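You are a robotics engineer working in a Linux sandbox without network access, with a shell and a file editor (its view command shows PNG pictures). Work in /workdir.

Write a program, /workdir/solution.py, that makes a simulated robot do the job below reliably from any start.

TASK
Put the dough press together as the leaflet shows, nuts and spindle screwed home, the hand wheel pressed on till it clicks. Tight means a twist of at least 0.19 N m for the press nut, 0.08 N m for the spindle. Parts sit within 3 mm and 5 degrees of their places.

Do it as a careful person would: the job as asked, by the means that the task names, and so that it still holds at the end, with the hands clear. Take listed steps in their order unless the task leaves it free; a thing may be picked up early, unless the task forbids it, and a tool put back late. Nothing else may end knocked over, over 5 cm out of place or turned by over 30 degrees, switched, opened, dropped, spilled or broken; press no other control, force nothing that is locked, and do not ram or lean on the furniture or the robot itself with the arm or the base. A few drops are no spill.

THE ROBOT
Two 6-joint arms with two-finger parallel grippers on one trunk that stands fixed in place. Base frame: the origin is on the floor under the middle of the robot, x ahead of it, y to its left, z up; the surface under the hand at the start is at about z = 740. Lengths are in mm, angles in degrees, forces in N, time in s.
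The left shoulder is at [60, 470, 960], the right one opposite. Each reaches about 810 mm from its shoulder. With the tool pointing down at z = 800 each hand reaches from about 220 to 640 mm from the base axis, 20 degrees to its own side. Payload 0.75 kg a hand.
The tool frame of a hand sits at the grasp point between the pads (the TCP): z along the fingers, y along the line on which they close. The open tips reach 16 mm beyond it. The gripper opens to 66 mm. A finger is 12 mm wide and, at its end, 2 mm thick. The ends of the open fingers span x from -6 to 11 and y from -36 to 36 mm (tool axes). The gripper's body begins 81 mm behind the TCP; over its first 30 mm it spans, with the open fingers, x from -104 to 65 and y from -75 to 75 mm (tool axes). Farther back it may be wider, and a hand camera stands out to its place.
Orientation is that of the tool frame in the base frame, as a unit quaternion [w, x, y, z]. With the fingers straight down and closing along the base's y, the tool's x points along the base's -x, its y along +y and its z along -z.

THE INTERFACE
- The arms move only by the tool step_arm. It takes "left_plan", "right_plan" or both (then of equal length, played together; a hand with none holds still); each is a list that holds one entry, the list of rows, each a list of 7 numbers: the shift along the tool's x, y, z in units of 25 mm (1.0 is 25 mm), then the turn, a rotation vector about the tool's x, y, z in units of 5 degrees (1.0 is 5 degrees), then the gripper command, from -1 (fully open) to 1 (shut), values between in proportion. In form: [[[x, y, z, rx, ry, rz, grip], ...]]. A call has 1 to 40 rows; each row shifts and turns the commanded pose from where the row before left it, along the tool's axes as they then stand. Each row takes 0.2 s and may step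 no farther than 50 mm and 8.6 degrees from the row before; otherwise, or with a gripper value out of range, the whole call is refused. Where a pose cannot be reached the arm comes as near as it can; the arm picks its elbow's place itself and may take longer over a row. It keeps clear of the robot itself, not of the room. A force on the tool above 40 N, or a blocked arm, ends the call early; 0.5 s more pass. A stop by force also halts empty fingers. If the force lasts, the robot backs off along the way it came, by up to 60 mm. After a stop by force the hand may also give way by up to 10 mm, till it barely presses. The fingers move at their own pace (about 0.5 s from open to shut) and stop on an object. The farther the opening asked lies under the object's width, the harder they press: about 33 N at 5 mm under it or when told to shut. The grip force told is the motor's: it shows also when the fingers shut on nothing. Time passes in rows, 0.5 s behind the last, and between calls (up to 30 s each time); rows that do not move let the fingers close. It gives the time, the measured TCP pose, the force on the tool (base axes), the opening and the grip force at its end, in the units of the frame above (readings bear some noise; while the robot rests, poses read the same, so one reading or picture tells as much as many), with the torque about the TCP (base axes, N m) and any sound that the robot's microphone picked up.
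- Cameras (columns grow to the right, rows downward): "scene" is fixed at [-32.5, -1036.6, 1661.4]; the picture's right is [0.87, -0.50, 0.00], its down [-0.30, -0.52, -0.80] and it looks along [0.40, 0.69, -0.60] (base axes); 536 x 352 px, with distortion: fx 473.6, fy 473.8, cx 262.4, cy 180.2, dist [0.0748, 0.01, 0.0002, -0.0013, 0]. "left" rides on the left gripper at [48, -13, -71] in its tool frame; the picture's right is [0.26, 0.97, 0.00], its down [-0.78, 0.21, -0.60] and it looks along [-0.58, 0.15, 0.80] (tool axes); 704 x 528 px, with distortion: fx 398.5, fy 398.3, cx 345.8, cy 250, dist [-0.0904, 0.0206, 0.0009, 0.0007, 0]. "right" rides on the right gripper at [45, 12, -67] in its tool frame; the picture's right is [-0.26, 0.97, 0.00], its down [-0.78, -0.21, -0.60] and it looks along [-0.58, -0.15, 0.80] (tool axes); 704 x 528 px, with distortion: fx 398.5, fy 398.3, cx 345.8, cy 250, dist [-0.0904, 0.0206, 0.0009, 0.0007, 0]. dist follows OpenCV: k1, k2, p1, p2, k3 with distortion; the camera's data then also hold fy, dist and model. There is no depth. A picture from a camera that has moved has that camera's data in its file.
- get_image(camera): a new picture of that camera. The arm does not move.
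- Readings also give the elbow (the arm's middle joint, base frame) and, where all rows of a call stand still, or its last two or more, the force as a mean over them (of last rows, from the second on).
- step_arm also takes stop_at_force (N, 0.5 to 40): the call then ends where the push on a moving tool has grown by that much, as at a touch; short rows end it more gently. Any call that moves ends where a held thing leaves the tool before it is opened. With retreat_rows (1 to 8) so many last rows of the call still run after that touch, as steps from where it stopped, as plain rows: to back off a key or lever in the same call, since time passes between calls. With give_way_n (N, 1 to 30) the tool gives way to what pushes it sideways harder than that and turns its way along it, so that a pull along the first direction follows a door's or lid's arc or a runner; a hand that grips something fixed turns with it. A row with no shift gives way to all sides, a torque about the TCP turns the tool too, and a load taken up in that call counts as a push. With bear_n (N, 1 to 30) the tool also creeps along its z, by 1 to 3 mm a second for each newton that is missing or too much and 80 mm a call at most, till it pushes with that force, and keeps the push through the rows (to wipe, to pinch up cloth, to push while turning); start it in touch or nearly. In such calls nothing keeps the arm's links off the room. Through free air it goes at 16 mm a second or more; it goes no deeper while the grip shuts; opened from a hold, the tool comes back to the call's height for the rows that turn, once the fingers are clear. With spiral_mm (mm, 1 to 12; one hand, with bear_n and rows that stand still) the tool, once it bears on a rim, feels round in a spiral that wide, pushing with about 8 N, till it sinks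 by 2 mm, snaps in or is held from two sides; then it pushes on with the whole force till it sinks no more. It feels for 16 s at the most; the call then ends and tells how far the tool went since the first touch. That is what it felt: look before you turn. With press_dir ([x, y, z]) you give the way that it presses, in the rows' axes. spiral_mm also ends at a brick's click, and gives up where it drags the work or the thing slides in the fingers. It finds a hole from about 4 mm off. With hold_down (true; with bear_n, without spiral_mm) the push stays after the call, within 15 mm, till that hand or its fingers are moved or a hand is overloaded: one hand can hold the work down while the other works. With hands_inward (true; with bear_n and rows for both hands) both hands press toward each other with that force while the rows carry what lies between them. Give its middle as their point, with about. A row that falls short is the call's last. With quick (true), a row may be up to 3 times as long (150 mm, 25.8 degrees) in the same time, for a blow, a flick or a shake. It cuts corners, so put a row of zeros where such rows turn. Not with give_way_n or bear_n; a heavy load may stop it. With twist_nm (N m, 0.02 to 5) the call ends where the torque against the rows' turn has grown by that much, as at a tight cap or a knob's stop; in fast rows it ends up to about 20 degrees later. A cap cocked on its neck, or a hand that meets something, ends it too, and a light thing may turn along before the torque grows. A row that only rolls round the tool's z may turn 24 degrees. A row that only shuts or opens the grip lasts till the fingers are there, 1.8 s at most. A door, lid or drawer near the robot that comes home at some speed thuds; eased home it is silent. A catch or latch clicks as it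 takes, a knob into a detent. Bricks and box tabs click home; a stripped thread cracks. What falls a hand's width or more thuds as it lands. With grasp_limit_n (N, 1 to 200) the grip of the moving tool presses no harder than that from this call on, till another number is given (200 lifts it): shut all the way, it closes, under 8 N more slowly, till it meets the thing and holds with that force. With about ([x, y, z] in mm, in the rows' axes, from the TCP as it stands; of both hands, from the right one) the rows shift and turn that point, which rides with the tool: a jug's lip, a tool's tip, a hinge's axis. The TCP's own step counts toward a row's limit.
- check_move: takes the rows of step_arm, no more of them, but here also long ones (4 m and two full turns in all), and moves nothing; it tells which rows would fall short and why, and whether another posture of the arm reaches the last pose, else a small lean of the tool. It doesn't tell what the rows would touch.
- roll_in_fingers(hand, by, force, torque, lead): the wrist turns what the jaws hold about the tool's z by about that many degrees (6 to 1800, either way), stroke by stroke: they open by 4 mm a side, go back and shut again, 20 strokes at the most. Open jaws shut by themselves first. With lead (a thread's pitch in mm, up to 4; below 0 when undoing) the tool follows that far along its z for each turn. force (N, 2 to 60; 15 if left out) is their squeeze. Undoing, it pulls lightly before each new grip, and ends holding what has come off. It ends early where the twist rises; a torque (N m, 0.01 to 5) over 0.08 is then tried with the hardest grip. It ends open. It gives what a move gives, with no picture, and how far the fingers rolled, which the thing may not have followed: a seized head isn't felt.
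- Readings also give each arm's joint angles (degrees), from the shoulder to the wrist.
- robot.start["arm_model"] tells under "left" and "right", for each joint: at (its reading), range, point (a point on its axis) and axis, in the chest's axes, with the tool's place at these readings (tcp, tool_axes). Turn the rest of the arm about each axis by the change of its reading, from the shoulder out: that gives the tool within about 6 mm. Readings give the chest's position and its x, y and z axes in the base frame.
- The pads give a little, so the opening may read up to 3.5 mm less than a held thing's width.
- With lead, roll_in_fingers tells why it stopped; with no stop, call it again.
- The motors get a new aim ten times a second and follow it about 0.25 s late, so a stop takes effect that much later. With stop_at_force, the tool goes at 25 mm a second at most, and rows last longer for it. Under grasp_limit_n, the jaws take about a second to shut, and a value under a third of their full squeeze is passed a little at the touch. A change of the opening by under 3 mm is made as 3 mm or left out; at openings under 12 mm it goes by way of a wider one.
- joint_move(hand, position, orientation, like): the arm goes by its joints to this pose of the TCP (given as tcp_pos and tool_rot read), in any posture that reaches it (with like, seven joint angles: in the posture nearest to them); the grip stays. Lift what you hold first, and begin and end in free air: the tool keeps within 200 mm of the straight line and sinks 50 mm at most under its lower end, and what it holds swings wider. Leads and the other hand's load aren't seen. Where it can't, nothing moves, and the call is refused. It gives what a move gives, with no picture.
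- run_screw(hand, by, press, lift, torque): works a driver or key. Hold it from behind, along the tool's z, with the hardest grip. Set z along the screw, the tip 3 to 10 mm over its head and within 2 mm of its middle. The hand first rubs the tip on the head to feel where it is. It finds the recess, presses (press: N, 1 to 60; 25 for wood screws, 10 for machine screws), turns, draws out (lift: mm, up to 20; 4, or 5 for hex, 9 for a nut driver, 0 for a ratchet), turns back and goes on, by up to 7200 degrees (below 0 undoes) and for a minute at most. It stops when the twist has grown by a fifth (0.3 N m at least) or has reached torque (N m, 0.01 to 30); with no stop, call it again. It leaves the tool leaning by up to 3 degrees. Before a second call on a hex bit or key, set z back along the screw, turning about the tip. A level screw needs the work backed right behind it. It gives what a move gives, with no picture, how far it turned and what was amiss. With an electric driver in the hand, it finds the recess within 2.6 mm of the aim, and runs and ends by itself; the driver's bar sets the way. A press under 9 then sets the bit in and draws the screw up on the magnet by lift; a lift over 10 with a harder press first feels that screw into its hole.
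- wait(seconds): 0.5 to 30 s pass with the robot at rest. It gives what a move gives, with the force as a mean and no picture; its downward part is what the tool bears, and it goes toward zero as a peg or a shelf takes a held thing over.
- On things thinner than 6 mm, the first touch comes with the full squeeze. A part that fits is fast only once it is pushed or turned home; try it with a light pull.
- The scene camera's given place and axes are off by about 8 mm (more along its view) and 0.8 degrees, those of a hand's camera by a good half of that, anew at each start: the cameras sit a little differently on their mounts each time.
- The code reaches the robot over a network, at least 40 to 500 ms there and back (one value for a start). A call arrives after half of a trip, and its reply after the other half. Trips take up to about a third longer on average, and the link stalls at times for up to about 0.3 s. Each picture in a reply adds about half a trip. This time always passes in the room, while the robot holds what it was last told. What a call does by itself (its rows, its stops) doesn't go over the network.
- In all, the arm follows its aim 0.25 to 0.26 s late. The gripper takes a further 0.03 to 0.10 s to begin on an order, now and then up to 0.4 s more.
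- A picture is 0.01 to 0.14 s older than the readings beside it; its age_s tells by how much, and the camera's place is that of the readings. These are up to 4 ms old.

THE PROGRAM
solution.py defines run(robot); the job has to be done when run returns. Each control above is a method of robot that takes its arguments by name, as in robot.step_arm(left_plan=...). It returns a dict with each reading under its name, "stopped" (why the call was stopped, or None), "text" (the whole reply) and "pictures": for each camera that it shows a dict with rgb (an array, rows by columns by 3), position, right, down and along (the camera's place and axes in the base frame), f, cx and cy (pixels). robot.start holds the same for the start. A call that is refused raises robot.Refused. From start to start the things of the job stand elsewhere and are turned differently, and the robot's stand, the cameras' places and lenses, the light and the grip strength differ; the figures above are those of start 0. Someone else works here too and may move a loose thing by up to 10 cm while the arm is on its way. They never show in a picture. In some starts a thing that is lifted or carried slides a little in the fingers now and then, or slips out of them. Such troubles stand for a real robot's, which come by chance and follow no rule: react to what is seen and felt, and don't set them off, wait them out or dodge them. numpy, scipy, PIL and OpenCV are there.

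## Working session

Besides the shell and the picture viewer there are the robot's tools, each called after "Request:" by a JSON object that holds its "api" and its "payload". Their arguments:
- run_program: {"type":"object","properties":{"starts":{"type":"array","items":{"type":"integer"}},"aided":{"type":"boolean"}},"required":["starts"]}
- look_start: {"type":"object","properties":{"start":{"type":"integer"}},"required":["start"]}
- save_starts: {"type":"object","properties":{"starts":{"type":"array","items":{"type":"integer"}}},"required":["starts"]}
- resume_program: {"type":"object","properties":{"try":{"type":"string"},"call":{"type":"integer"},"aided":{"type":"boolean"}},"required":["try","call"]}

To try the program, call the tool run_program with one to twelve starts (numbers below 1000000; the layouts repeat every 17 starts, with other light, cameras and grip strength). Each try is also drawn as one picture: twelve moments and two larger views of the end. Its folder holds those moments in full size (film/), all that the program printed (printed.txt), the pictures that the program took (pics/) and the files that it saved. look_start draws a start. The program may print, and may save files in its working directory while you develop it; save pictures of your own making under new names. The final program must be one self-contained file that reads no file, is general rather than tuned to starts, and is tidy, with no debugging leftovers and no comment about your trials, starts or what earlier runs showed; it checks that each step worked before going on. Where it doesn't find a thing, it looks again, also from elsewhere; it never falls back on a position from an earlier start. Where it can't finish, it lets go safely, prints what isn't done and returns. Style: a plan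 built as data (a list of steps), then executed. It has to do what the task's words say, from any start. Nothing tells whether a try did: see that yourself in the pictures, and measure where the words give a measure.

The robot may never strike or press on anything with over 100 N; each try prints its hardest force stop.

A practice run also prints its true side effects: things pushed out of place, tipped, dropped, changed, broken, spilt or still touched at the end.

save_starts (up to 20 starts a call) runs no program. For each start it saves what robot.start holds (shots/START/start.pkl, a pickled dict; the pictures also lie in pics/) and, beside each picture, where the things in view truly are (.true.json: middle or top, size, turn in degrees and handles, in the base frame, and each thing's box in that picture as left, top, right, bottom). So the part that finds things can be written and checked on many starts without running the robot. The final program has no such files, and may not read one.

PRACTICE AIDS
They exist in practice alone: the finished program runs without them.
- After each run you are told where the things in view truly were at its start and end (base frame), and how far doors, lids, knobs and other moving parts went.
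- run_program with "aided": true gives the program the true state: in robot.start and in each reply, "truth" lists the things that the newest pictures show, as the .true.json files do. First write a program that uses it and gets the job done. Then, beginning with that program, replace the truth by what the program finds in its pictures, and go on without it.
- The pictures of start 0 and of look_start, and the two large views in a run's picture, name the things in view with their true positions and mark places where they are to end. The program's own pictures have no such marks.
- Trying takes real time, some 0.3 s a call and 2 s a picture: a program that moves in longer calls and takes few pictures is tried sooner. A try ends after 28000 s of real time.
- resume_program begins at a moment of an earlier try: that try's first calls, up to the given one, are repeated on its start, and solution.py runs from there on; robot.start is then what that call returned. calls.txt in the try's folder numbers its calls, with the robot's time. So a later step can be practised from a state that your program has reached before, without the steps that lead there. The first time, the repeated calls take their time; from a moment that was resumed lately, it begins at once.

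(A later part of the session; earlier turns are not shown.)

```bash
cd /workdir; cat src/10_math.py src/20_shapes.py src/30_view.py
```

```text
"""Puts the dough press together as its leaflet shows.

Lengths are in mm and angles in degrees; poses are 4 x 4 matrices.  Things are found by fitting their
edges in the hand cameras' pictures, and the same fits teach the program how far each arm's readings are off.
"""
from collections import namedtuple
from functools import cached_property
from itertools import islice

import cv2
import numpy as np

cv2.setNumThreads(1)
norm = np.linalg.norm


# ---------------------------------------------------------------- poses

def turn(axis, angle):
    """Rotation about the x (0), y (1) or z (2) axis; angle may be an array."""
    c, s = np.cos(np.radians(angle)), np.sin(np.radians(angle))
    i, j = (axis + 1) % 3, (axis + 2) % 3
    R = np.zeros(np.shape(angle) + (3, 3))
    R[..., axis, axis], R[..., i, i], R[..., j, j], R[..., i, j], R[..., j, i] = 1, c, c, -s, s
    return R


def Rx(angle):
    return turn(0, angle)


def Ry(angle):
    return turn(1, angle)


def Rz(angle):
    return turn(2, angle)


def frame(R=np.eye(3), p=(0, 0, 0)):
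    T = np.zeros(max(np.shape(R)[:-2], np.shape(p)[:-1], key=len) + (4, 4))
    T[..., :3, :3], T[..., :3, 3], T[..., 3, 3] = R, p, 1
    return T


def shift(x=0, y=0, z=0):
    return frame(p=(x, y, z))


def inv(T):
    R = np.swapaxes(T[..., :3, :3], -1, -2)
    return frame(R, -(R @ T[..., :3, 3:])[..., 0])


def apply(T, P):
    if T.ndim == 2:
        return np.asarray(P, float) @ T[:3, :3].T + T[:3, 3]
    return np.asarray(P, float) @ np.swapaxes(T[..., :3, :3], -1, -2) + T[..., None, :3, 3]


def nudge(x):
    """The pose made of the shift x[:3] and the rotation vector x[3:], for one x or many."""
    x = np.asarray(x, float)
    if x.ndim == 1:
        return frame(cv2.Rodrigues(np.radians(x[3:]))[0], x[:3])
    K, half = np.cross(np.eye(3), np.radians(x[:, None, 3:])), norm(x[:, 3:], axis=1)[:, None, None] / 360
    return frame(np.eye(3) + np.sinc(2 * half) * K + np.sinc(half) ** 2 / 2 * K @ K, x[:, :3])


def rotvec(R):
    v = np.array([R[2, 1] - R[1, 2], R[0, 2] - R[2, 0], R[1, 0] - R[0, 1]]) / 2
    angle = np.arctan2(norm(v), (np.trace(R) - 1) / 2)
    if angle > 3:
        return np.degrees(cv2.Rodrigues(np.ascontiguousarray(R))[0][:, 0])
    return np.degrees(v / np.sinc(angle / np.pi))


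def between(A, B):
    """The nudge that leads from pose A to pose B, in A's axes."""
    D = inv(A) @ B
    return np.r_[D[:3, 3], rotvec(D[:3, :3])]


def heading(v):
    v = np.asarray(v, float)
    return np.degrees(np.arctan2(v[..., 1], v[..., 0]))


def wrap(angle, period=360):
    return (angle + period / 2) % period - period / 2


def lean(T):
    return np.degrees(np.arccos(np.clip(T[..., 2, 2], -1, 1)))


def from_quaternion(q):
    v = np.asarray(q[1:], float)
    return cv2.Rodrigues(2 * np.arctan2(norm(v), q[0]) * v / max(norm(v), 1e-12))[0]


def to_quaternion(R):
    v = np.radians(rotvec(R))
    return [float(np.cos(norm(v) / 2))] + (v / 2 * np.sinc(norm(v) / 2 / np.pi)).tolist()


# ---------------------------------------------------------------- the arms' geometry

TABLE, TRAY_FLOOR = 740.0, 744.0
SIDE = {'left': 1, 'right': -1}
SHOULDER = {hand: np.array([60, 470 * side, 960.0]) for hand, side in SIDE.items()}
UPPER_ARM, FOREARM, HAND = np.array([59.55, 0, 300]), 300.0, 199.7
JOINT_MIN = np.array([-170, -98, 27, -120, 14, -171])
JOINT_MAX = np.array([170, 66, 168, 120, 122, 171])
DOWN = np.diag([-1.0, 1, -1])


def forward(hand, q, elbow=False):
    """The tool's pose at the joint angles q (one set or many)."""
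    q, s = np.asarray(q, float), -SIDE[hand]
    waist = Rz(s * q[..., 0])
    middle = SHOULDER[hand] + waist @ Ry(q[..., 1]) @ UPPER_ARM
    fore = waist @ Ry(q[..., 1] + q[..., 2])
    R = fore @ Rz(s * q[..., 3]) @ Ry(q[..., 4]) @ Rz(s * q[..., 5])
    T = frame(R, middle + fore[..., 2] * FOREARM + R[..., 2] * HAND)
    return (T, middle) if elbow else T


def inverse(hand, T):
    """The joint angles for one tool pose or many; beyond reach they are those of the stretched arm."""
    s, upper = -SIDE[hand], norm(UPPER_ARM)
    bend = np.degrees(np.arctan2(UPPER_ARM[0], UPPER_ARM[2]))
    w = T[..., :3, 3] - T[..., :3, 2] * HAND - SHOULDER[hand]
    d = np.maximum(norm(w, axis=-1), 10)
    at_shoulder = np.degrees(np.arccos(np.clip((upper ** 2 + d * d - FOREARM ** 2) / (2 * upper * d), -1, 1)))
    at_elbow = np.degrees(np.arccos(np.clip((d * d - upper ** 2 - FOREARM ** 2) / (2 * upper * FOREARM), -1, 1)))
    q1 = np.degrees(np.arctan2(np.hypot(w[..., 0], w[..., 1]), w[..., 2])) - at_shoulder - bend
    q2 = at_elbow + bend
    M = np.swapaxes(Rz(heading(w)) @ Ry(q1 + q2), -1, -2) @ T[..., :3, :3]
    roll = heading(np.stack([-M[..., 2, 0], M[..., 2, 1]], -1))
    return np.stack([s * heading(w), q1, q2, s * heading(M[..., :2, 2]), lean(M), s * roll], -1)


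def slack(q):
    """How many degrees the joints have left to their nearest limit."""
    return np.minimum(q - JOINT_MIN, JOINT_MAX - q).min(-1)


def pointing(hand, p, pitch=0, roll=0):
    """A tool pose at p that leans outward from the hand's shoulder by pitch."""
    p = np.asarray(p, float)
    return frame(Rz(heading(p - SHOULDER[hand])) @ Ry(-np.asarray(pitch, float)) @ DOWN @ Rz(roll), p)


# ---------------------------------------------------------------- shapes

class Tube:
    """An upright tube.  edges tells which of its lines show: T and B its outer top and bottom,
    t and b the inner ones, S its sides."""

    def __init__(self, r, z0, z1, edges, hole=0, at=(0, 0), count=48):
        self.r, self.z0, self.z1, self.edges, self.hole, self.count = r, z0, z1, edges, hole, count
        self.at = np.array(at, float)

    def lines(self):
        a = (np.arange(self.count) + 0.5) * 2 * np.pi / self.count
        out, along = np.c_[np.cos(a), np.sin(a), 0 * a], np.c_[-np.sin(a), np.cos(a), 0 * a]
        for key, r, z in (('T', self.r, self.z1), ('B', self.r, self.z0), ('t', self.hole, self.z1),
                          ('b', self.hole, self.z0)):
            if key in self.edges:
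                yield out * r + [*self.at, z], along * r * 2 * np.pi / self.count

    def sides(self, eye):
        if 'S' in self.edges:
            d, n = eye[:2] - self.at, int(np.clip((self.z1 - self.z0) / 2.5, 3, 24))
            step = np.tile([0, 0, (self.z1 - self.z0) / n], (n, 1))
            for side in (-1, 1):
                a = np.arctan2(d[1], d[0]) + side * np.arccos(self.r / max(np.hypot(*d), self.r))
                foot = [self.at[0] + self.r * np.cos(a), self.at[1] + self.r * np.sin(a), self.z0]
                yield foot + step * (np.arange(n) + 0.5)[:, None], step

    def crossed(self, P, D, grow):
        """What share of the stretches from P to P + D lies in the solid."""
        za, zb = (self.z0 - grow - P[:, 2]) / D[:, 2], (self.z1 + grow - P[:, 2]) / D[:, 2]
        lo, hi = np.maximum(np.minimum(za, zb), 0), np.minimum(np.maximum(za, zb), 1)
        o = P[:, :2] - self.at
        a, b, c = (D[:, :2] ** 2).sum(1), (o * D[:, :2]).sum(1), (o * o).sum(1)

        def within(r):
            root = np.sqrt(np.maximum(b * b - a * (c - r * r), 0))
            return np.maximum(np.minimum(hi, (root - b) / a) - np.maximum(lo, (-root - b) / a), 0)
        return within(self.r + grow) - (within(self.hole - grow) if self.hole else 0)

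    def distance(self, P):
        r = np.hypot(P[..., 0] - self.at[0], P[..., 1] - self.at[1])
        across = np.maximum(r - self.r, self.hole - r) if self.hole else r - self.r
        return combine(across, np.maximum(self.z0 - P[..., 2], P[..., 2] - self.z1))


class Star(Tube):
    """A tube with eight lobes that reach from r out to tips."""

    def __init__(self, r, tips, z0, z1):
        super().__init__(r, z0, z1, '', count=64)
        self.tips = tips

    def lines(self):
        a = np.arange(self.count + 1) * 2 * np.pi / self.count
        r = self.tips - (self.tips - self.r) * np.sin(np.clip((abs(wrap(a, np.pi / 4)) * 8 / np.pi - 0.2) / 0.8, 0, 1) * np.pi / 2)
        for z in (self.z0, self.z1):
            P = np.c_[r * np.cos(a), r * np.sin(a), 0 * a + z]
            yield (P[1:] + P[:-1]) / 2, P[1:] - P[:-1]

    def distance(self, P):
        return combine(np.hypot(P[..., 0], P[..., 1]) - self.tips, np.maximum(self.z0 - P[..., 2], P[..., 2] - self.z1))


class Box:
    """An upright box.  edges: T and B its top and bottom lines along the axes in along, S its upright ones."""

    def __init__(self, lo, hi, edges='', along=(0, 1), step=5, trim=1):
        self.lo, self.hi = np.minimum(lo, hi).astype(float), np.maximum(lo, hi).astype(float)
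        self.edges, self.along, self.step, self.trim = edges, along, step, trim

    def lines(self):
        for axis in (*self.along, 2):
            u, v = [k for k in range(3) if k != axis]
            length = self.hi[axis] - self.lo[axis] - 2 * self.trim
            n = max(3, int(length / self.step))
            step = np.tile(np.eye(3)[axis] * length / n, (n, 1))
            for a in (self.lo, self.hi):
                for b, key in ((self.lo, 'B'), (self.hi, 'T')):
                    if (key if axis < 2 else 'S') in self.edges:
                        first = np.zeros(3)
                        first[[axis, u, v]] = self.lo[axis] + self.trim, a[u], b[v]
                        yield first + step * (np.arange(n) + 0.5)[:, None], step

    def sides(self, eye):
        return ()

    def crossed(self, P, D, grow):
        a, b = (self.lo - grow - P) / D, (self.hi + grow - P) / D
        return np.maximum(np.minimum(np.maximum(a, b).min(1), 1) - np.maximum(np.minimum(a, b).max(1), 0), 0)

    def distance(self, P):
        d = np.maximum(self.lo - P, P - self.hi)
        return combine(combine(d[..., 0], d[..., 1]), d[..., 2])


class Wire:
    """Straight lines that hide nothing."""

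    def __init__(self, ends, count=14):
        self.ends, self.count = np.array(ends, float), count

    def lines(self):
        for a, b in self.ends:
            yield a + np.linspace(0.08, 0.92, self.count)[:, None] * (b - a), np.tile((b - a) / self.count, (self.count, 1))

    def sides(self, eye):
        return ()

    def crossed(self, P, D, grow):
        return np.zeros(len(P))


def combine(a, b):
    """The signed distance to what two slabs share, from the signed distances to each."""
    return np.hypot(np.maximum(a, 0), np.maximum(b, 0)) + np.minimum(np.maximum(a, b), 0)


class Shape:
    """Solids in one frame whose origin is the middle of the thing's foot."""

    def __init__(self, radius, height, *solids, finish=None, period=0, rests=(0,)):
        """period: the turn after which it looks the same (0 if round); rests: the tilts at which it can lie."""
        self.radius, self.height, self.solids = radius, height, solids
        self.finish, self.period, self.rests = finish, period, rests
        self.lines = [line for solid in solids for line in solid.lines()]
        self.rim = np.vstack([line[0] for line in self.lines])

    @cached_property
    def cloud(self):
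        P = np.random.default_rng(0).uniform(-1, 1, (30000, 3)) * (np.ptp(self.rim, axis=0) / 2 + 6) + (0, 0, self.height / 2)
        return P, self.distance(P)

    @cached_property
    def core(self):
        return self.cloud[0][self.cloud[1] < -0.7][:70]

    @cached_property
    def shell(self):
        return self.cloud[0][abs(self.cloud[1] - 3) < 0.8][:300]

    def resting(self, tilt, yaw, spots, floor):
        """Its pose when it lies on the floor with its middle over each of the spots."""
        T = frame(Rz(yaw) @ Ry(tilt)) @ shift(z=-self.height / 2)
        spots = np.asarray(spots, float)
        return frame(p=np.concatenate([spots, 0 * spots[..., :1] + floor - apply(T, self.rim)[:, 2].min()], -1)) @ T

    def outline(self, eye):
        """Points on the edges that may show from the eye, and the stretch of edge that each stands for."""
        lines = self.lines + [line for solid in self.solids for line in solid.sides(eye)]
        return np.vstack([line[0] for line in lines]), np.vstack([line[1] for line in lines])

    def hides(self, P, eye, grow):
        D = eye - P
        D[abs(D) < 1e-6] = 1e-6
        return sum(solid.crossed(P, D, grow) for solid in self.solids) > 1e-5

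    def distance(self, P):
        return np.min([solid.distance(P) for solid in self.solids], 0)


PLATE, POST_X, POST_Y, POST_TOP, STUD_TOP, RING_Y = 11.8, 50.1, 30.5, 142.3, 166.0, -41.8
RING_FLOOR, RING_TOP, CRADLE_TOP = 14.0, 17.6, 58.8
LEDGE, DIE_BODY, DIE_TOP, YOKE_BAR, YOKE_TOP = 54.8, 11.0, 16.0, 11.5, 19.7
COLLAR_FOOT, COLLAR_TOP, SPINDLE_TOP = 26.3, 40.0, 54.0


def stand_shape():
    solids = [Box((-75, -80, 0), (75, 80, PLATE), 'TB', step=6, trim=9),
              Tube(31.1, RING_FLOOR, RING_TOP, 'Ttb', 26.6, (0, RING_Y)), Tube(31.1, PLATE, RING_FLOOR, 'B', at=(0, RING_Y)),
              Tube(33.2, LEDGE, CRADLE_TOP, 'Ttb', 26.55, (0, POST_Y)), Tube(33.2, 48.9, LEDGE, 'Btb', 19.8, (0, POST_Y))]
    for s in (-1, 1):
        solids += [Tube(7, PLATE, POST_TOP, 'TSB', at=(s * POST_X, POST_Y), count=16),
                   Tube(2.9, POST_TOP, STUD_TOP, 'TS', at=(s * POST_X, POST_Y), count=8),
                   Box((s * 32, POST_Y - 7.4, 48.9), (s * POST_X, POST_Y + 7.4, LEDGE), 'TB', (0,), 3, 2.7)]
    return Shape(110, STUD_TOP, *solids)


RIMS = [Box((-140, s * 121, 4), (140, s * 125, 14), 'T', (0,), 8, 14) for s in (-1, 1)]
RIMS += [Box((s * 136, -125, 4), (s * 140, 125, 14), 'T', (1,), 8, 14) for s in (-1, 1)]
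TRAY = Shape(188, 14, Box((-140, -125, 0), (140, 125, 4), 'B', step=8, trim=14), *RIMS, finish='blue', period=180)
TRAY_RIM = Shape(188, 14, *RIMS)


def die_shape(finish):
    return Shape(26, DIE_TOP, Tube(26, 0, DIE_BODY, 'TBS'), Tube(21.6, DIE_BODY, 14.5, 'TB'), Tube(20, 14.5, DIE_TOP, 'T'),
                 finish=finish, rests=(0, 180))


STAND, NOODLE_DIE, RIBBON_DIE = stand_shape(), die_shape('gold'), die_shape('black')
BARREL = Shape(25.5, 58, Tube(25.5, 0, 58, 'TBStb', 21.7), rests=(0, 90))
PISTON = Shape(21.5, 64, Tube(21.5, 0, 10, 'TBS'), Tube(8, 10, 62.7, 'S'), Tube(7, 62.7, 64, 'T', count=24),
               finish='white', rests=(0, 104))
YOKE = Shape(64, YOKE_TOP, Box((-63, -13, 0), (63, 13, YOKE_BAR), 'TBS', step=3), Tube(12, YOKE_BAR, YOKE_TOP, 'TBt', 6.4, count=32),
             *[Tube(3.5, YOKE_BAR - 0.1, YOKE_BAR, 'T', at=(s * POST_X, 0), count=12) for s in (-1, 1)], finish='red', period=180)
NUT = Shape(13, 14.5, Tube(12.7, 0, 14.5, 'TBStb', 3.25, count=32), finish='gold', rests=(0, 90))
SPINDLE = Shape(11, SPINDLE_TOP, Tube(11, COLLAR_FOOT, COLLAR_TOP, 'TBS', count=32), Tube(5.8, 0, COLLAR_FOOT, 'BS', count=16),
                Tube(5.2, COLLAR_TOP, 52, 'S'), Tube(4.3, 52, SPINDLE_TOP, 'T', count=16), finish='steel', rests=(80, 0))
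WHEEL = Shape(26, 16, Star(22.2, 26.2, 0, 13), Tube(15, 13, 13.1, 'T', count=32), Tube(12, 13, 16, 'T', count=32),
              finish='black', period=45, rests=(0, 180))
SOCKET = Shape(13, 20, Tube(12, 0, 20, 'TBSt', 6.6, count=32))

# A finger's sections, in the tool's frame: z, x from and to, y from and to (beyond the opening).
FINGER = np.array([(15.5, -1.1, 8.6, 0, 2), (0, -6.5, 11.6, 0, 8.5), (-20, -13.5, 15.8, 2, 17), (-40, -21, 22, 4, 24),
                   (-55, -26, 26, 5, 26), (-70, -20, 20, 5, 26)])
FULL_OPENING = 66.0


def finger_outline(opening):
    """The fingers' edges that the hand's camera sees against the room."""
    edges = [((8.61, 0, 14.4), (-1.11, 0, 14.4)), ((8.61, 1.92, 14.4), (14.57, 14.7, -15)), ((-1.11, 0, 14.4), (-16.68, 4.27, -30))]
    return Shape(50, 15, Wire([[(x, side * (opening / 2 + y), z) for x, y, z in edge] for edge in edges for side in (-1, 1)]))


def hand_balls(hand, opening):
    """Balls (x, y, z, radius) in the tool's frame that stand for the fingers, the gripper and the wrist."""
    balls = []
    for z in (15, 11, 5, -3, -14, -28, -44, -60):
        x0, x1, y0, y1 = (np.interp(-z, -FINGER[:, 0], FINGER[:, k]) for k in range(1, 5))
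        r = (y1 - y0) / 2
        for x in np.linspace(x0 + 0.6 * r, x1 - 0.6 * r, 3):
            balls += [(x, side * (opening / 2 + y0 + r), z, r) for side in (-1, 1)]
    balls += [(-2, y, -88, 21) for y in np.linspace(-60, 60, 7)]
    camera = -13 * SIDE[hand]
    return np.array(balls + [(52, camera, -80, 17), (32, camera / 2, -87, 11), (-16, 0, -100, 28), (-58, 0, -125, 25),
                             (-91, 0, -117, 30), (0, 0, -125, 36), (0, 0, -160, 40), (0, 0, -200, 40)])


# ---------------------------------------------------------------- pictures

Edges = namedtuple('Edges', 'points pixels normals weights')
Match = namedtuple('Match', 'pose quality seen information')


def sample(image, pixels):
    where = pixels.reshape(len(pixels), -1, 2).astype(np.float32)
    found = cv2.remap(image, where, None, cv2.INTER_LINEAR, borderMode=cv2.BORDER_REPLICATE)
    return found.reshape(*pixels.shape[:-1], -1)


def ramp(x, zero, one):
    return np.clip((x - zero) / (one - zero), 0, 1)


class View:
    """One picture with its lens.  Poses that go in and out of its methods are in the camera's frame."""

    def __init__(self, picture):
        self.rgb = np.ascontiguousarray(picture['rgb'])
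        self.lens = [float(k) for k in (picture['f'], picture.get('fy', picture['f']), picture['cx'], picture['cy'],
                                        *picture.get('dist', np.zeros(5)))]
        u, _, v = np.linalg.svd(np.c_[picture['right'], picture['down'], picture['along']])
        self.told = frame(u @ v, picture['position'])
        self.tone = cv2.GaussianBlur(np.log(self.rgb.astype(np.float32) + 20), (0, 0), 0.7)
        self.white = max(np.percentile(self.rgb[::4, ::4, 1], 90), 60)
        self.free = np.zeros(self.rgb.shape[:2], bool)
        self.free[5:-5, 5:-5] = True

    def project(self, P):
        depth = np.maximum(P[..., 2], 1e-3)
        x, y = P[..., 0] / depth, P[..., 1] / depth
        fx, fy, cx, cy, k1, k2, p1, p2, k3 = self.lens
        r2 = np.minimum(x * x + y * y, 3)
        gain = 1 + r2 * (k1 + r2 * (k2 + r2 * k3)) + 2 * (p1 * y + p2 * x)
        return np.stack([(x * gain + p2 * r2) * fx + cx, (y * gain + p1 * r2) * fy + cy], -1)

    def cells(self, pixels):
        """Row and column of each pixel, and whether the picture shows the room there."""
        rows, columns = (np.clip(pixels[..., 1 - k] + 0.5, 0, self.free.shape[k] - 1).astype(np.int32) for k in (0, 1))
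        return rows, columns, self.free[rows, columns]

    def mask_fingers(self, tool, opening):
        mask = np.zeros(self.free.shape, np.uint8)
        for side in (-1, 1):
            corners = [(x, side * (opening / 2 + y), s[0]) for s in FINGER[:5] for x in s[1:3] for y in s[3:]]
            P = apply(tool, corners)
            P[:, 2] = np.maximum(P[:, 2], 8)
            cv2.fillConvexPoly(mask, cv2.convexHull(self.project(P).astype(np.int32)), 1)
        self.free &= cv2.dilate(mask, np.ones((5, 5))) == 0

    def edges(self, shape, T, others=(), masked=True):
        """Where the shape's edges would show at the pose T, with others (shape, pose) in the way."""
        eye = inv(T)[:3, 3]
        points, steps = shape.outline(eye)
        P = apply(T, points)
        pixels = self.project(P)
        ok = (P[:, 2] > 15) & (self.cells(pixels)[2] | (not masked))
        ok[ok] = ~shape.hides(points[ok], eye, -0.15)
        for other, pose in others:
            back = inv(pose)
            ok[ok] = ~other.hides(apply(back, P[ok]), back[:3, 3], -0.15)
        along = self.project(apply(T, points[ok] + 0.1 * steps[ok])) - pixels[ok]
        length = np.maximum(norm(along, axis=1), 1e-9)
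        return Edges(points[ok], pixels[ok], np.c_[along[:, 1], -along[:, 0]] / length[:, None], np.minimum(length * 2.5, 1))

    def crossings(self, pixels, normals, reach):
        """How far along each normal the likeliest edge lies, and how strong it is."""
        s = np.arange(-reach - 1.5, reach + 1.6, 0.5)
        line = pixels[:, None] + s[:, None] * normals[:, None]
        beside = np.c_[-normals[:, 1], normals[:, 0]][:, None]
        profile = sum(sample(self.tone, line + k * beside) for k in (-1.5, 0, 1.5)) / 3
        slope = np.sqrt(((profile[:, 2:] - profile[:, :-2]) ** 2).mean(2))
        before, here, after, s = slope[:, :-2], slope[:, 1:-1], slope[:, 2:], s[2:-2]
        score = ((here >= before) & (here > after) & (here > 0.012)) * here / (here + 0.06)
        score = score * np.exp(-0.5 * (s / (0.6 * reach + 0.3)) ** 2)
        best = np.arange(len(pixels)), score.argmax(1)
        fine = 0.25 * (before - after)[best] / np.minimum((before - 2 * here + after)[best], -1e-9)
        return np.where(score[best] > 0, s[best[1]] + fine, 0), np.where(score[best] > 0, here[best], 0)

    def fit(self, shape, T, doubt, others=(), reaches=(8, 6, 4, 3, 2, 2), prior=None):
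        """Moves the shape from T onto the picture's edges; doubt is the covariance of the prior pose."""
        prior, hold = T if prior is None else prior, np.linalg.inv(doubt)
        for reach in reaches:
            e = self.edges(shape, T, others)
            if len(e.points) < 8:
                return Match(T, 0, 0, np.zeros((6, 6)))
            offset, strength = self.crossings(e.pixels, e.normals, reach)
            aim = e.pixels + offset[:, None] * e.normals
            J = ((self.project(apply(T @ PROBES, e.points)) - e.pixels) * e.normals).sum(2).T / PROBE
            trust = e.weights * strength / (strength + 0.06) / (0.6 + 0.35 * reach) ** 2
            for width in (1, 0.7, 0.5, 0.5, None):
                miss = ((aim - self.project(apply(T, e.points))) * e.normals).sum(1)
                weighted = J.T * trust / (1 + (miss / (width or 0.5) / (0.45 * reach + 0.2)) ** 2)
                if width:
                    T = T @ nudge(np.linalg.solve(weighted @ J + hold, weighted @ miss - hold @ between(prior, T)))
        met = np.minimum(strength / 0.04, 1) * np.exp(-0.5 * (miss / 0.8) ** 2)
        return Match(T, float(met @ e.weights / (e.weights.sum() + 4)), float(e.weights.sum()), weighted @ J)

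    @cached_property
    def edge_map(self):
        """For eight directions, how far each pixel is from an edge that runs that way, and how dense such edges lie."""
        smooth = cv2.GaussianBlur(np.log(self.rgb + np.float32(0.6 * self.white)), (0, 0), 1.1)
        gx, gy = cv2.Sobel(smooth, cv2.CV_32F, 1, 0) / 8, cv2.Sobel(smooth, cv2.CV_32F, 0, 1) / 8
        xx, yy, xy = (cv2.transform(g, np.full((1, 3), 1 / 3)) for g in (gx * gx, gy * gy, gx * gy))
        angle, size = 0.5 * np.arctan2(2 * xy, xx - yy), np.sqrt(xx + yy) * 2e4
        least = max(140, 3 * np.median(size[::4, ::4]))
        thin = cv2.Canny((size * np.cos(angle)).astype(np.int16), (size * np.sin(angle)).astype(np.int16), least, 2 * least,
                         L2gradient=True)
        where, layers = np.nonzero((thin > 0) & self.free), np.zeros((8, *thin.shape), np.uint8)
        for k in range(8):
            layers[k][where] = abs(wrap(angle[where] - k * np.pi / 8, np.pi)) < 0.3
        return (np.stack([cv2.distanceTransform(1 - layer, cv2.DIST_L2, 3) for layer in layers]),
                np.stack([cv2.boxFilter(layer, cv2.CV_32F, (41, 41)) for layer in layers]))

    def lookup(self, points, poses):
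        """The cells of the points at each of the poses."""
        P = poses[:, :3].astype(np.float32) @ np.c_[points, np.ones(len(points))].T.astype(np.float32)
        return self.cells(self.project(np.moveaxis(P, 1, 2)))

    @cached_property
    def paints(self):
        """How much each pixel looks like each of the things' finishes."""
        r, g, b = cv2.split(np.log(cv2.GaussianBlur(self.rgb.astype(np.float32), (0, 0), 0.8) / np.float32(self.white) + 0.06))
        light, red, yellow, blue = (r + g + b) / 3, r - g, (r + g) / 2 - b, b - r
        grain = cv2.dilate(light, np.ones((5, 5))) - cv2.erode(light, np.ones((5, 5)))
        return {'gold': ramp(yellow, 0.45, 0.75) * ramp(red, 0.65, 0.45), 'red': ramp(red, 0.35, 0.6), 'blue': ramp(blue, 0.3, 0.55),
                'black': ramp(light, -0.6, -0.9) * ramp(abs(blue), 0.45, 0.25),
                'white': ramp(light, -0.8, -0.45) * ramp(abs(yellow), 0.45, 0.3),
                'steel': ramp(blue, 0.6, 0.3) * ramp(red, 0.3, 0.1) * np.maximum(ramp(light, -0.3, -0.55), ramp(grain, 0.15, 0.35))}

    def painted(self, shape, T, poses, others=()):
        """At each of the poses, the share of the shape that has its finish, and the share of its surroundings."""
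        eye, shares = inv(T)[:3, 3], []
        around = shape.shell[~shape.hides(shape.shell * 1.5 - eye / 2, eye, 1)]
        for points in (shape.core, around):
            for other, pose in others:
                points = points[~other.hides(apply(inv(pose) @ T, points), inv(pose)[:3, 3], 0)]
            rows, columns, free = self.lookup(points[:70], poses)
            shares.append((self.paints[shape.finish][rows, columns] * free).sum(1) / (free.sum(1) + 3))
        return shares

    def scan(self, shape, T, poses, width, others=(), most=70):
        """How well the shape meets the picture at each of the poses, which all look much like T."""
        e = self.edges(shape, T, others, masked=False)
        if len(e.points) < 12:
            return np.zeros(len(poses))
        sums = np.cumsum(e.weights)
        some = np.searchsorted(sums, np.linspace(0, sums[-1], most, endpoint=False))
        rows, columns, free = self.lookup(e.points[some], poses)
        cell = np.round(heading(e.normals[some]) / 22.5).astype(int) % 8 * self.free.size + rows * self.free.shape[1] + columns
        far, dense = (layers.take(cell) for layers in self.edge_map)
        near = np.exp(-0.5 * np.minimum(far / width, 6) ** 2) - 0.8 * (1 - np.exp(-2.5 * width * dense))
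        score = (near * free).sum(1) / (free.sum(1) + 0.15 * most)
        if shape.finish:
            inside, outside = self.painted(shape, T, poses, others)
            score += inside - 0.7 * outside
        return score

    def locate(self, shape, T, doubt, others=(), start=None):
        """Like fit, but first feels its way through all that the doubt leaves open."""
        dice, middle, cloud = np.random.default_rng(0), np.zeros(6) if start is None else between(T, start), doubt * 2
        points, hold = shape.lines[0][0][::4], np.linalg.inv(doubt)
        for _ in range(4 * (start is None)):
            draws = dice.multivariate_normal(middle, cloud, 900)
            poses = T @ nudge(draws)
            blur = np.sqrt(self.project(apply(poses[:60], points)).var(0).sum(1).mean())
            if blur < 3:
                break
            score = self.scan(shape, T @ nudge(middle), poses, float(np.clip(blur / 5, 1.5, 6)), others)
            best = draws[np.argsort(score - 0.004 * (draws @ hold * draws).sum(1))[-20:]]
            middle, cloud = best[-6:].mean(0), 1.5 * np.cov(best.T) + 0.1 * cloud
        return self.fit(shape, T @ nudge(middle), doubt, others, prior=T)


PROBE = 0.01
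PROBES = nudge(PROBE * np.eye(6))


def spread(*sigmas):
    return np.diag(np.square(np.concatenate([np.atleast_1d(s) for s in sigmas])).astype(float))


def carry(T):
    """Turns a small nudge of a frame into the same motion of the frame that lies at T in it."""
    R, (x, y, z) = T[:3, :3].T, np.radians(T[:3, 3])
    return np.block([[R, R @ np.array([[0, z, -y], [-z, 0, x], [y, -x, 0]])], [np.zeros((3, 3)), R]])


def grid(*axes):
    return np.stack(np.meshgrid(*axes, indexing='ij'), -1).reshape(-1, len(axes))
```

```bash
cd /workdir; cat src/40_arm.py src/50_gauge.py src/55_things.py
```

```text
# ---------------------------------------------------------------- one arm

STIFFNESS = np.array([43, 265, 227, 10.3, 37, 10.4])  # of the joints, in N m a radian


class Trouble(Exception):
    """A step did not work out."""


class Arm:
    """Moves one arm along joint paths.  The readings are off by self.error: six joint angles, then a nudge of the
    camera on its mount.  Friction leaves each joint behind its command, by self.lag[0] when it last turned
    backward and by self.lag[1] when it last turned forward; the commands make up for that."""

    def __init__(self, robot, hand):
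        self.robot, self.hand, self.error = robot, hand, np.zeros(12)
        self.opening, self.held, self.hold, self.grip, self.white = FULL_OPENING, None, None, None, None
        self.lag = np.array([[0.25, 1.0, 0.45, 0.1, 0.25, 0.2], [-0.2, -0.4, -0.45, -0.3, -0.25, -0.2]])
        self.take(robot.start)
        self.told_mount = inv(forward(hand, self.reading)) @ View(robot.start['pictures'][hand]).told
        self.way, self.command, self.lost = np.zeros(6), self.reading.copy(), True

    def take(self, reply):
        self.reply, self.gap = reply, reply[self.hand + '_finger_gap']
        told = frame(from_quaternion(reply[self.hand + '_tool_rot']), reply[self.hand + '_tcp_pos'])
        self.reading = inverse(self.hand, told)
        return reply

    @property
    def q(self):
        return self.reading + self.error[:6]

    @property
    def pose(self):
        return forward(self.hand, self.q)

    @property
    def mount(self):
        return self.told_mount @ nudge(self.error[6:])

    def camera(self, view, error=None):
        error = self.error if error is None else error
        return forward(self.hand, view.reading + error[:6]) @ self.told_mount @ nudge(error[6:])

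    def picture(self, masked=True):
        view = View(self.robot.get_image(camera=self.hand)['pictures'][self.hand])
        view.arm, view.reading = self, inverse(self.hand, view.told @ inv(self.told_mount))
        self.reading = view.reading
        if masked:
            view.mask_fingers(inv(self.mount), self.gap + 2 * (self.opening == 0))
        return view

    def check_hold(self):
        if self.held and self.gap < self.hold.width - 7:
            part, self.held = self.held, None
            part.last = self.pose[:3, 3]
            raise Trouble('the %s slipped out of the fingers' % part.name)

    def behind(self, way):
        return self.lag.mean(0) + way * (self.lag[1] - self.lag[0]) / 2

    @property
    def aim(self):
        """Where the joints would come to rest in free air."""
        return self.command + self.behind(self.way) + self.error[:6]

    def leverage(self, q, joints=3):
        """How the tool's point moves with each of the first joints."""
        return (forward(self.hand, q + 0.01 * np.eye(6)[:joints])[:, :3, 3] - forward(self.hand, q)[:3, 3]).T / 0.01

    def send(self, commands, **options):
        """Plays one row for each set of joint angles.  False if the arm was stopped."""
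        poses = forward(self.hand, np.vstack([self.command, commands]))
        rows, grip = [], float(np.clip(1 - 2 * self.opening / FULL_OPENING, -1, 1))
        for a, b in zip(poses, poses[1:]):
            step = between(a, b).round(7)
            pieces = int(max(norm(step[:3]) / 48, norm(step[3:]) / 8.4)) + 1 if step[:5].any() else 1 + int(abs(step[5]) / 24)
            part = nudge(step / pieces)[:3, :3].T
            for k in range(pieces):
                ahead = np.linalg.matrix_power(part, k) @ step[:3]
                rows.append((np.r_[ahead / 25, step[3:] / 5] / pieces).tolist() + [grip])
        for first in range(0, len(rows), 40):
            reply = self.take(self.robot.step_arm(**{self.hand + '_plan': [rows[first:first + 40]]}, **options))
            log('    send', len(rows), reply['t'], 'lag', self.reading - commands[-1], extra(reply))  #dbg
            if reply['stopped'] or 'out of reach' in reply['text']:
                self.forget_command()
                self.check_hold()
                return False
        self.command = np.array(commands[-1])
        self.check_hold()
        return True

    def forget_command(self):
        self.command, self.way, self.lost = self.reading.copy(), np.zeros(6), True

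    def regain(self):
        """Gives the arm a command that is known: the pose where it stands."""
        aim = self.reading - self.behind(0)
        T = forward(self.hand, aim)
        try:
            self.take(self.robot.joint_move(hand=self.hand, position=T[:3, 3].tolist(), orientation=to_quaternion(T[:3, :3])))
            log('    regain', self.reading - aim, extra(self.reply))  #dbg
        except self.robot.Refused:
            log('    regain refused')  #dbg
            return
        self.command, self.way, self.lost = aim, np.zeros(6), False

    def follow(self, path, pace=1.0, free=True, **options):
        """Goes through the joint angles of path, easing in and out; pace 1 is about 200 mm a second."""
        path = np.vstack([self.aim, path])
        poses = forward(self.hand, path)
        turns = lean(inv(poses[:-1]) @ poses[1:]) / 7
        moves = norm(np.diff(poses[:, :3, 3], axis=0), axis=1) / 42
        clock = np.r_[0, np.cumsum(np.max([turns, moves, abs(np.diff(path, axis=0)).max(1) / 7.5], 0) / pace + 1e-9)]
        speed = np.ones(int(clock[-1]) + 2 + min(2, int(clock[-1])))
        speed[0], speed[-2:] = 0.5, (0.5, 0.2)
        commands, last = [], path[0]
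        for t in np.cumsum(speed) / speed.sum() * clock[-1]:
            q = np.array([np.interp(t, clock, column) for column in path.T])
            self.way, last = np.clip(self.way + (q - last) / 0.08, -1, 1), q
            commands.append(q - self.error[:6] - self.behind(self.way))
        if not self.send(commands, **options):
            return False
        if free and not self.lost:
            self.learn_lag()
        return True

    def learn_lag(self):
        miss = np.linalg.solve(self.leverage(self.q), self.pose[:3, 3] - forward(self.hand, self.aim)[:3, 3])
        if abs(miss).max() > 2.5:
            self.lost = True
            return
        share = np.clip(1 + np.outer((-1, 1), self.way[:3]), 0, 1)
        self.lag[:, :3] += 0.8 * share * miss
        short = np.maximum(0.2 - (self.lag[0, :3] - self.lag[1, :3]), 0)
        self.lag[:, :3] += (1 - share) * np.outer((1, -1), short)

    def line(self, T, start=None):
        """Joint angles along the straight way to the pose T."""
        start = forward(self.hand, self.aim) if start is None else start
        step = between(start, T)
        shares = np.linspace(0, 1, int(max(norm(step[:3]) / 10, norm(step[3:]) / 4)) + 2)[1:]
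        return np.clip(inverse(self.hand, start @ np.stack([nudge(step * s) for s in shares])), JOINT_MIN - 3, JOINT_MAX + 3)

    def glide(self, T, pace=0.3, **options):
        return self.follow(self.line(T), pace, **options)

    def miss(self, T):
        """How far the tool's point, or the foot of what it holds, is from where it would be at T."""
        return ((T - self.pose) @ (self.grip if self.held else np.eye(4)))[:3, 3]

    def budge(self, step):
        """Shifts the commanded pose, without making up for friction."""
        shares = 1 - np.linspace(1, 0, 5 + int(norm(step) / 4))[1:] ** 1.5
        return self.send(inverse(self.hand, frame(p=np.outer(shares, step)) @ forward(self.hand, self.command)))

    def creep(self, T, rises, within, more=3):
        """Comes down on T by way of the rises above it, and steers by the readings."""
        for k, rise in enumerate([*rises, *[rises[-1]] * more]):
            miss = self.miss(shift(z=rise) @ T)
            log('   creep', rise, miss)  #dbg
            if k >= len(rises) and norm(miss[:2]) < within and miss[2] > -1.5:
                break
            self.budge(np.r_[0.7 * miss[:2], min(0.8 * miss[2], 0)])

    def yielding(self, force):
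        """By how much the joints give under a force at the tool's point."""
        return np.degrees(np.degrees(self.leverage(self.q, 6)).T @ force / 1000 / STIFFNESS)

    def roll(self, angle, step=23.5, **options):
        """Turns the wrist about the tool's z; a positive angle screws in."""
        angles = np.linspace(0, -SIDE[self.hand] * angle, int(np.ceil(abs(angle) / step)) + 1)[1:]
        return self.send(self.command + np.outer(angles, np.eye(6)[5]), **options)

    @property
    def rolled(self):
        return -SIDE[self.hand] * self.command[5]

    @property
    def twist(self):
        """The torque with which the wrist screws in."""
        return -self.pose[:3, 2] @ self.reply[self.hand + '_wrist_torque']

    def set_opening(self, opening, **options):
        self.opening = opening
        return self.send([self.command] * 3, **options)

    def feel(self, force, width):
        """Bears down and feels round for an opening."""
        self.send([self.command] * 3, bear_n=force, spiral_mm=width, press_dir=(-self.pose[2, :3]).tolist())
        self.forget_command()


# ---------------------------------------------------------------- what the readings are off by

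JOINT_DOUBT, MOUNT_DOUBT = (1, 0.45, 0.45, 3, 1.5, 3), (4, 4, 8, 0.5, 0.5, 0.5)
CAMERA_NOISE = spread([0.7] * 3, [0.2] * 3)


def on_table(x, y, yaw):
    return frame(Rz(yaw), np.stack([x, y, 0 * x + TABLE], -1))


class Gauge:
    """A Kalman filter over both arms' errors and the stand's place (x, y, yaw)."""

    def __init__(self, arms):
        self.state = np.zeros(27)
        self.doubt = spread(JOINT_DOUBT, MOUNT_DOUBT, JOINT_DOUBT, MOUNT_DOUBT, [30] * 3)
        self.share = {arm: slice(12 * k, 12 * k + 12) for k, arm in enumerate(arms)}
        for arm in arms:
            arm.error = self.state[self.share[arm]]

    @property
    def stand(self):
        return on_table(*self.state[24:])

    def move_stand(self, place, sigma):
        self.state[24:] = place
        self.doubt[24:], self.doubt[:, 24:] = 0, 0
        self.doubt[24:, 24:] = spread(sigma, sigma, sigma / 2)

    def slope(self, predict, state):
        T = predict(state)
        return T, np.stack([between(T, predict(state + step)) for step in 0.01 * np.eye(len(state))], 1) / 0.01

    def expect(self, predict, noise):
        T, H = self.slope(predict, self.state)
        return T, H @ self.doubt @ H.T + noise

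    def learn(self, predict, noise, match):
        noise, state = noise + 4 * np.linalg.inv(match.information + 1e-4 * np.eye(6)), self.state
        for _ in range(3):
            T, H = self.slope(predict, state)
            gain = self.doubt @ H.T @ np.linalg.inv(H @ self.doubt @ H.T + noise)
            state = self.state + gain @ (between(T, match.pose) + H @ (state - self.state))
        self.state[:] = state
        self.doubt -= gain @ H @ self.doubt

    def see_fingers(self, arm, views):
        """Learns how the camera sits from pictures of the empty fingers, given with their openings."""
        def predict(state):
            return inv(arm.told_mount @ nudge(state[self.share[arm]][6:]))

        T, noise = predict(self.state), spread([0.08] * 3, [0.03] * 3)
        poses = frame(p=grid(np.arange(-15, 16, 1.5), np.arange(-15, 16, 1.5), np.arange(-27, 28, 3))) @ T
        T = poses[np.argmax(sum(view.scan(finger_outline(gap), T, poses, 5) for view, gap in views))]
        quality = []
        for view, gap in views:
            prior, doubt = self.expect(predict, noise)
            match = view.fit(finger_outline(gap), T, doubt, prior=prior)
            quality.append(match.quality)
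            if match.quality > 0.4:
                self.learn(predict, noise, match)
                T = match.pose
        log('fingers', arm.hand, np.array(quality), arm.error[6:])  #dbg
        return np.median(quality) > 0.5

    def stand_model(self, view):
        def predict(state):
            return inv(view.arm.camera(view, state[self.share[view.arm]])) @ on_table(*state[24:])

        into = carry(predict(self.state))
        return predict, into @ CAMERA_NOISE @ into.T

    def see_stand(self, view, others=()):
        """The stand's pose in the view, if it shows about where it is thought to be."""
        predict, noise = self.stand_model(view)
        T, doubt = self.expect(predict, noise)
        match = view.locate(STAND, T, doubt, [(shape, T @ pose) for shape, pose in others])
        off = between(T, match.pose)
        log('  stand', view.arm.hand, match.quality, match.seen, off, off @ np.linalg.solve(doubt, off))  #dbg
        if match.quality < 0.55 or match.seen < 60:
            return None
        self.learn(predict, noise, match)
        return match

    def find_stand(self, view, middle, reach, others=()):
        """Searches the view for the stand within reach of middle."""
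        back, kept = inv(view.arm.camera(view)), (self.state.copy(), self.doubt.copy())
        spots = middle + grid(*[np.arange(-reach, reach + 1, 11.0)] * 2)
        places = np.vstack([np.c_[spots, np.full(len(spots), yaw)] for yaw in range(0, 360, 12)])
        score = np.concatenate([view.scan(STAND, back @ on_table(*middle, some[0, 2]), back @ on_table(*some.T), 5, most=60)
                                for some in np.split(places, 30)])
        found = []
        for _ in range(5):
            place = places[score.argmax()]
            score[(norm(places[:, :2] - place[:2], axis=1) < 25) & (abs(wrap(places[:, 2] - place[2])) < 25)] = -1
            self.move_stand(place, 30)
            T, doubt = self.expect(*self.stand_model(view))
            hiding = [(shape, T @ pose) for shape, pose in others]
            start = view.locate(STAND, T, spread([6] * 3, [3] * 3), hiding).pose
            found.append((view.locate(STAND, T, doubt, [(shape, start @ pose) for shape, pose in others], start), place))
        log('  search', [(round(m.quality, 2), round(m.seen), p.round().tolist()) for m, p in found])  #dbg
        match, place = max(found, key=lambda one: one[0].quality)
        if match.quality < 0.6 or match.seen < 120:
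            self.state[:], self.doubt = kept
            return False
        self.move_stand(place, 100)
        self.learn(*self.stand_model(view), match)
        return True


# ---------------------------------------------------------------- the things and how they are found

Sighting = namedtuple('Sighting', 'pose quality paint merit seen')

# A place for the pads: the part's width there, the height on the part, the point (x, z) of the pads that goes
# to that height, and the tool's tilts and turns against the part's axis that will do.
Hold = namedtuple('Hold', 'width height pad tilts turns', defaults=[np.arange(-40, 41, 5), np.arange(0, 360, 15)])


class Thing:
    def __init__(self, name, shape, hand, *holds, least=0.5):
        self.name, self.shape, self.hand, self.holds, self.least = name, shape, hand, holds, least
        self.pose = self.seat = self.last = None
        self.doubted, self.mistaken = False, []

    @property
    def middle(self):
        return apply(self.pose, (0, 0, self.shape.height / 2))

    def believes(self, sighting):
        return sighting.quality >= self.least and sighting.paint >= 0.55 and sighting.seen >= 22


def parts():
    """The parts of the press, the easiest to tell first."""
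    die, wide, steep = Hold(52, 8.5, (3.5, 12)), np.arange(-70, 71, 5), np.arange(-85, 86, 5)
    return [Thing('noodle die', NOODLE_DIE, 'left', die), Thing('ribbon die', RIBBON_DIE, 'left', die),
            Thing('piston', PISTON, 'left', Hold(16, 56, (3.5, 8), wide)),
            Thing('barrel', BARREL, 'left', Hold(51, 40, (3, 5), wide), least=0.6),
            Thing('yoke', YOKE, 'right', Hold(26, 7.5, (3.5, 11), turns=np.array([0, 180])), Hold(24, 17, (3.5, 12.5))),
            Thing('hand wheel', WHEEL, 'right', Hold(48, 7.5, (3.5, 11), turns=np.arange(22.5, 360, 45))),
            *[Thing(name, NUT, 'right', Hold(25.4, 8, (0, 10.5), np.zeros(1)), Hold(25.4, 8, (3.5, 11)))
              for name in ('first nut', 'second nut')],
            Thing('spindle', SPINDLE, 'right', Hold(22, 33.5, (0, 10), np.zeros(1)),
                  Hold(22, 33, (3, 9), steep), Hold(10.4, 47, (3.5, 11), steep), least=0.38)]


def judge(view, shape, match, others):
    inside, outside = (share[0] for share in view.painted(shape, match.pose, match.pose[None], others)) if shape.finish else (1, 0)
    return Sighting(view.arm.camera(view) @ match.pose, match.quality, inside, match.quality + inside - 0.7 * outside, match.seen)


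def sight(view, shape, T, sigma, others=(), height=2.5, tilt=0.5):
    """Measures a thing that lies about at the pose T; others (shape, pose) may hide it.  Poses are in the base frame."""
    back, into = inv(view.arm.camera(view)), carry(frame(T[:3, :3]) @ shift(z=-shape.height / 2))
    doubt = into @ spread(sigma, sigma, height, tilt, tilt, min(1.5 * sigma, 500 / shape.radius)) @ into.T
    others = [(other, back @ pose) for other, pose in others]
    return judge(view, shape, view.locate(shape, back @ T, doubt, others), others)


def agreement(view, shape, T):
    T = inv(view.arm.camera(view)) @ T
    return view.scan(shape, T, T[None], 4)[0]


def search(view, shape, tilt, spots, others=(), yaws=None):
    """Sightings of a thing that lies at this tilt over one of the spots."""
    back, floor = inv(view.arm.camera(view)), (TABLE + TRAY_FLOOR) / 2
    level = apply(shape.resting(tilt, 0, (0, 0), floor), (0, 0, shape.height / 2))[2]
    P = apply(back, np.c_[spots, np.full(len(spots), level)])
    rows, columns, free = view.cells(view.project(P))
    if yaws is None:
        free &= (P[:, 2] > 60) & (P[:, 2] < 620) & (cv2.blur(view.edge_map[1].sum(0), (21, 21))[rows, columns] > 0.01)
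        if shape.finish:
            free &= cv2.blur(view.paints[shape.finish], (9, 9))[rows, columns] > 0.35
        period = 360 if tilt % 180 else shape.period
        spots, P, yaws = spots[free], P[free], np.arange(0, period, min(15, 400 / shape.radius)) if period else [0]
    patch, poses, scores = (spots // max(90, 2 * shape.radius)) @ (1, 100), [], []
    for inside in (patch == k for k in np.unique(patch)):
        width = float(np.clip(900 / P[inside, 2].mean(), 2 + shape.radius / 70, 6))
        for yaw in yaws:
            poses.append(shape.resting(tilt, yaw, spots[inside], floor))
            scores.append(view.scan(shape, back @ poses[-1][inside.sum() // 2], back @ poses[-1], width, most=50))
    if not poses:
        return []
    poses, scores, found = np.concatenate(poses), np.concatenate(scores), []
    middles, floor_score = apply(poses, [(0, 0, shape.height / 2)])[:, 0], max(0.2, 0.55 * scores.max())
    while len(found) < 3 and scores.max() > floor_score:
        best = scores.argmax()
        found.append(sight(view, shape, poses[best], 3 + shape.radius / 70, others))
        scores[norm(middles - middles[best], axis=1) < 15] = 0
    return found
```

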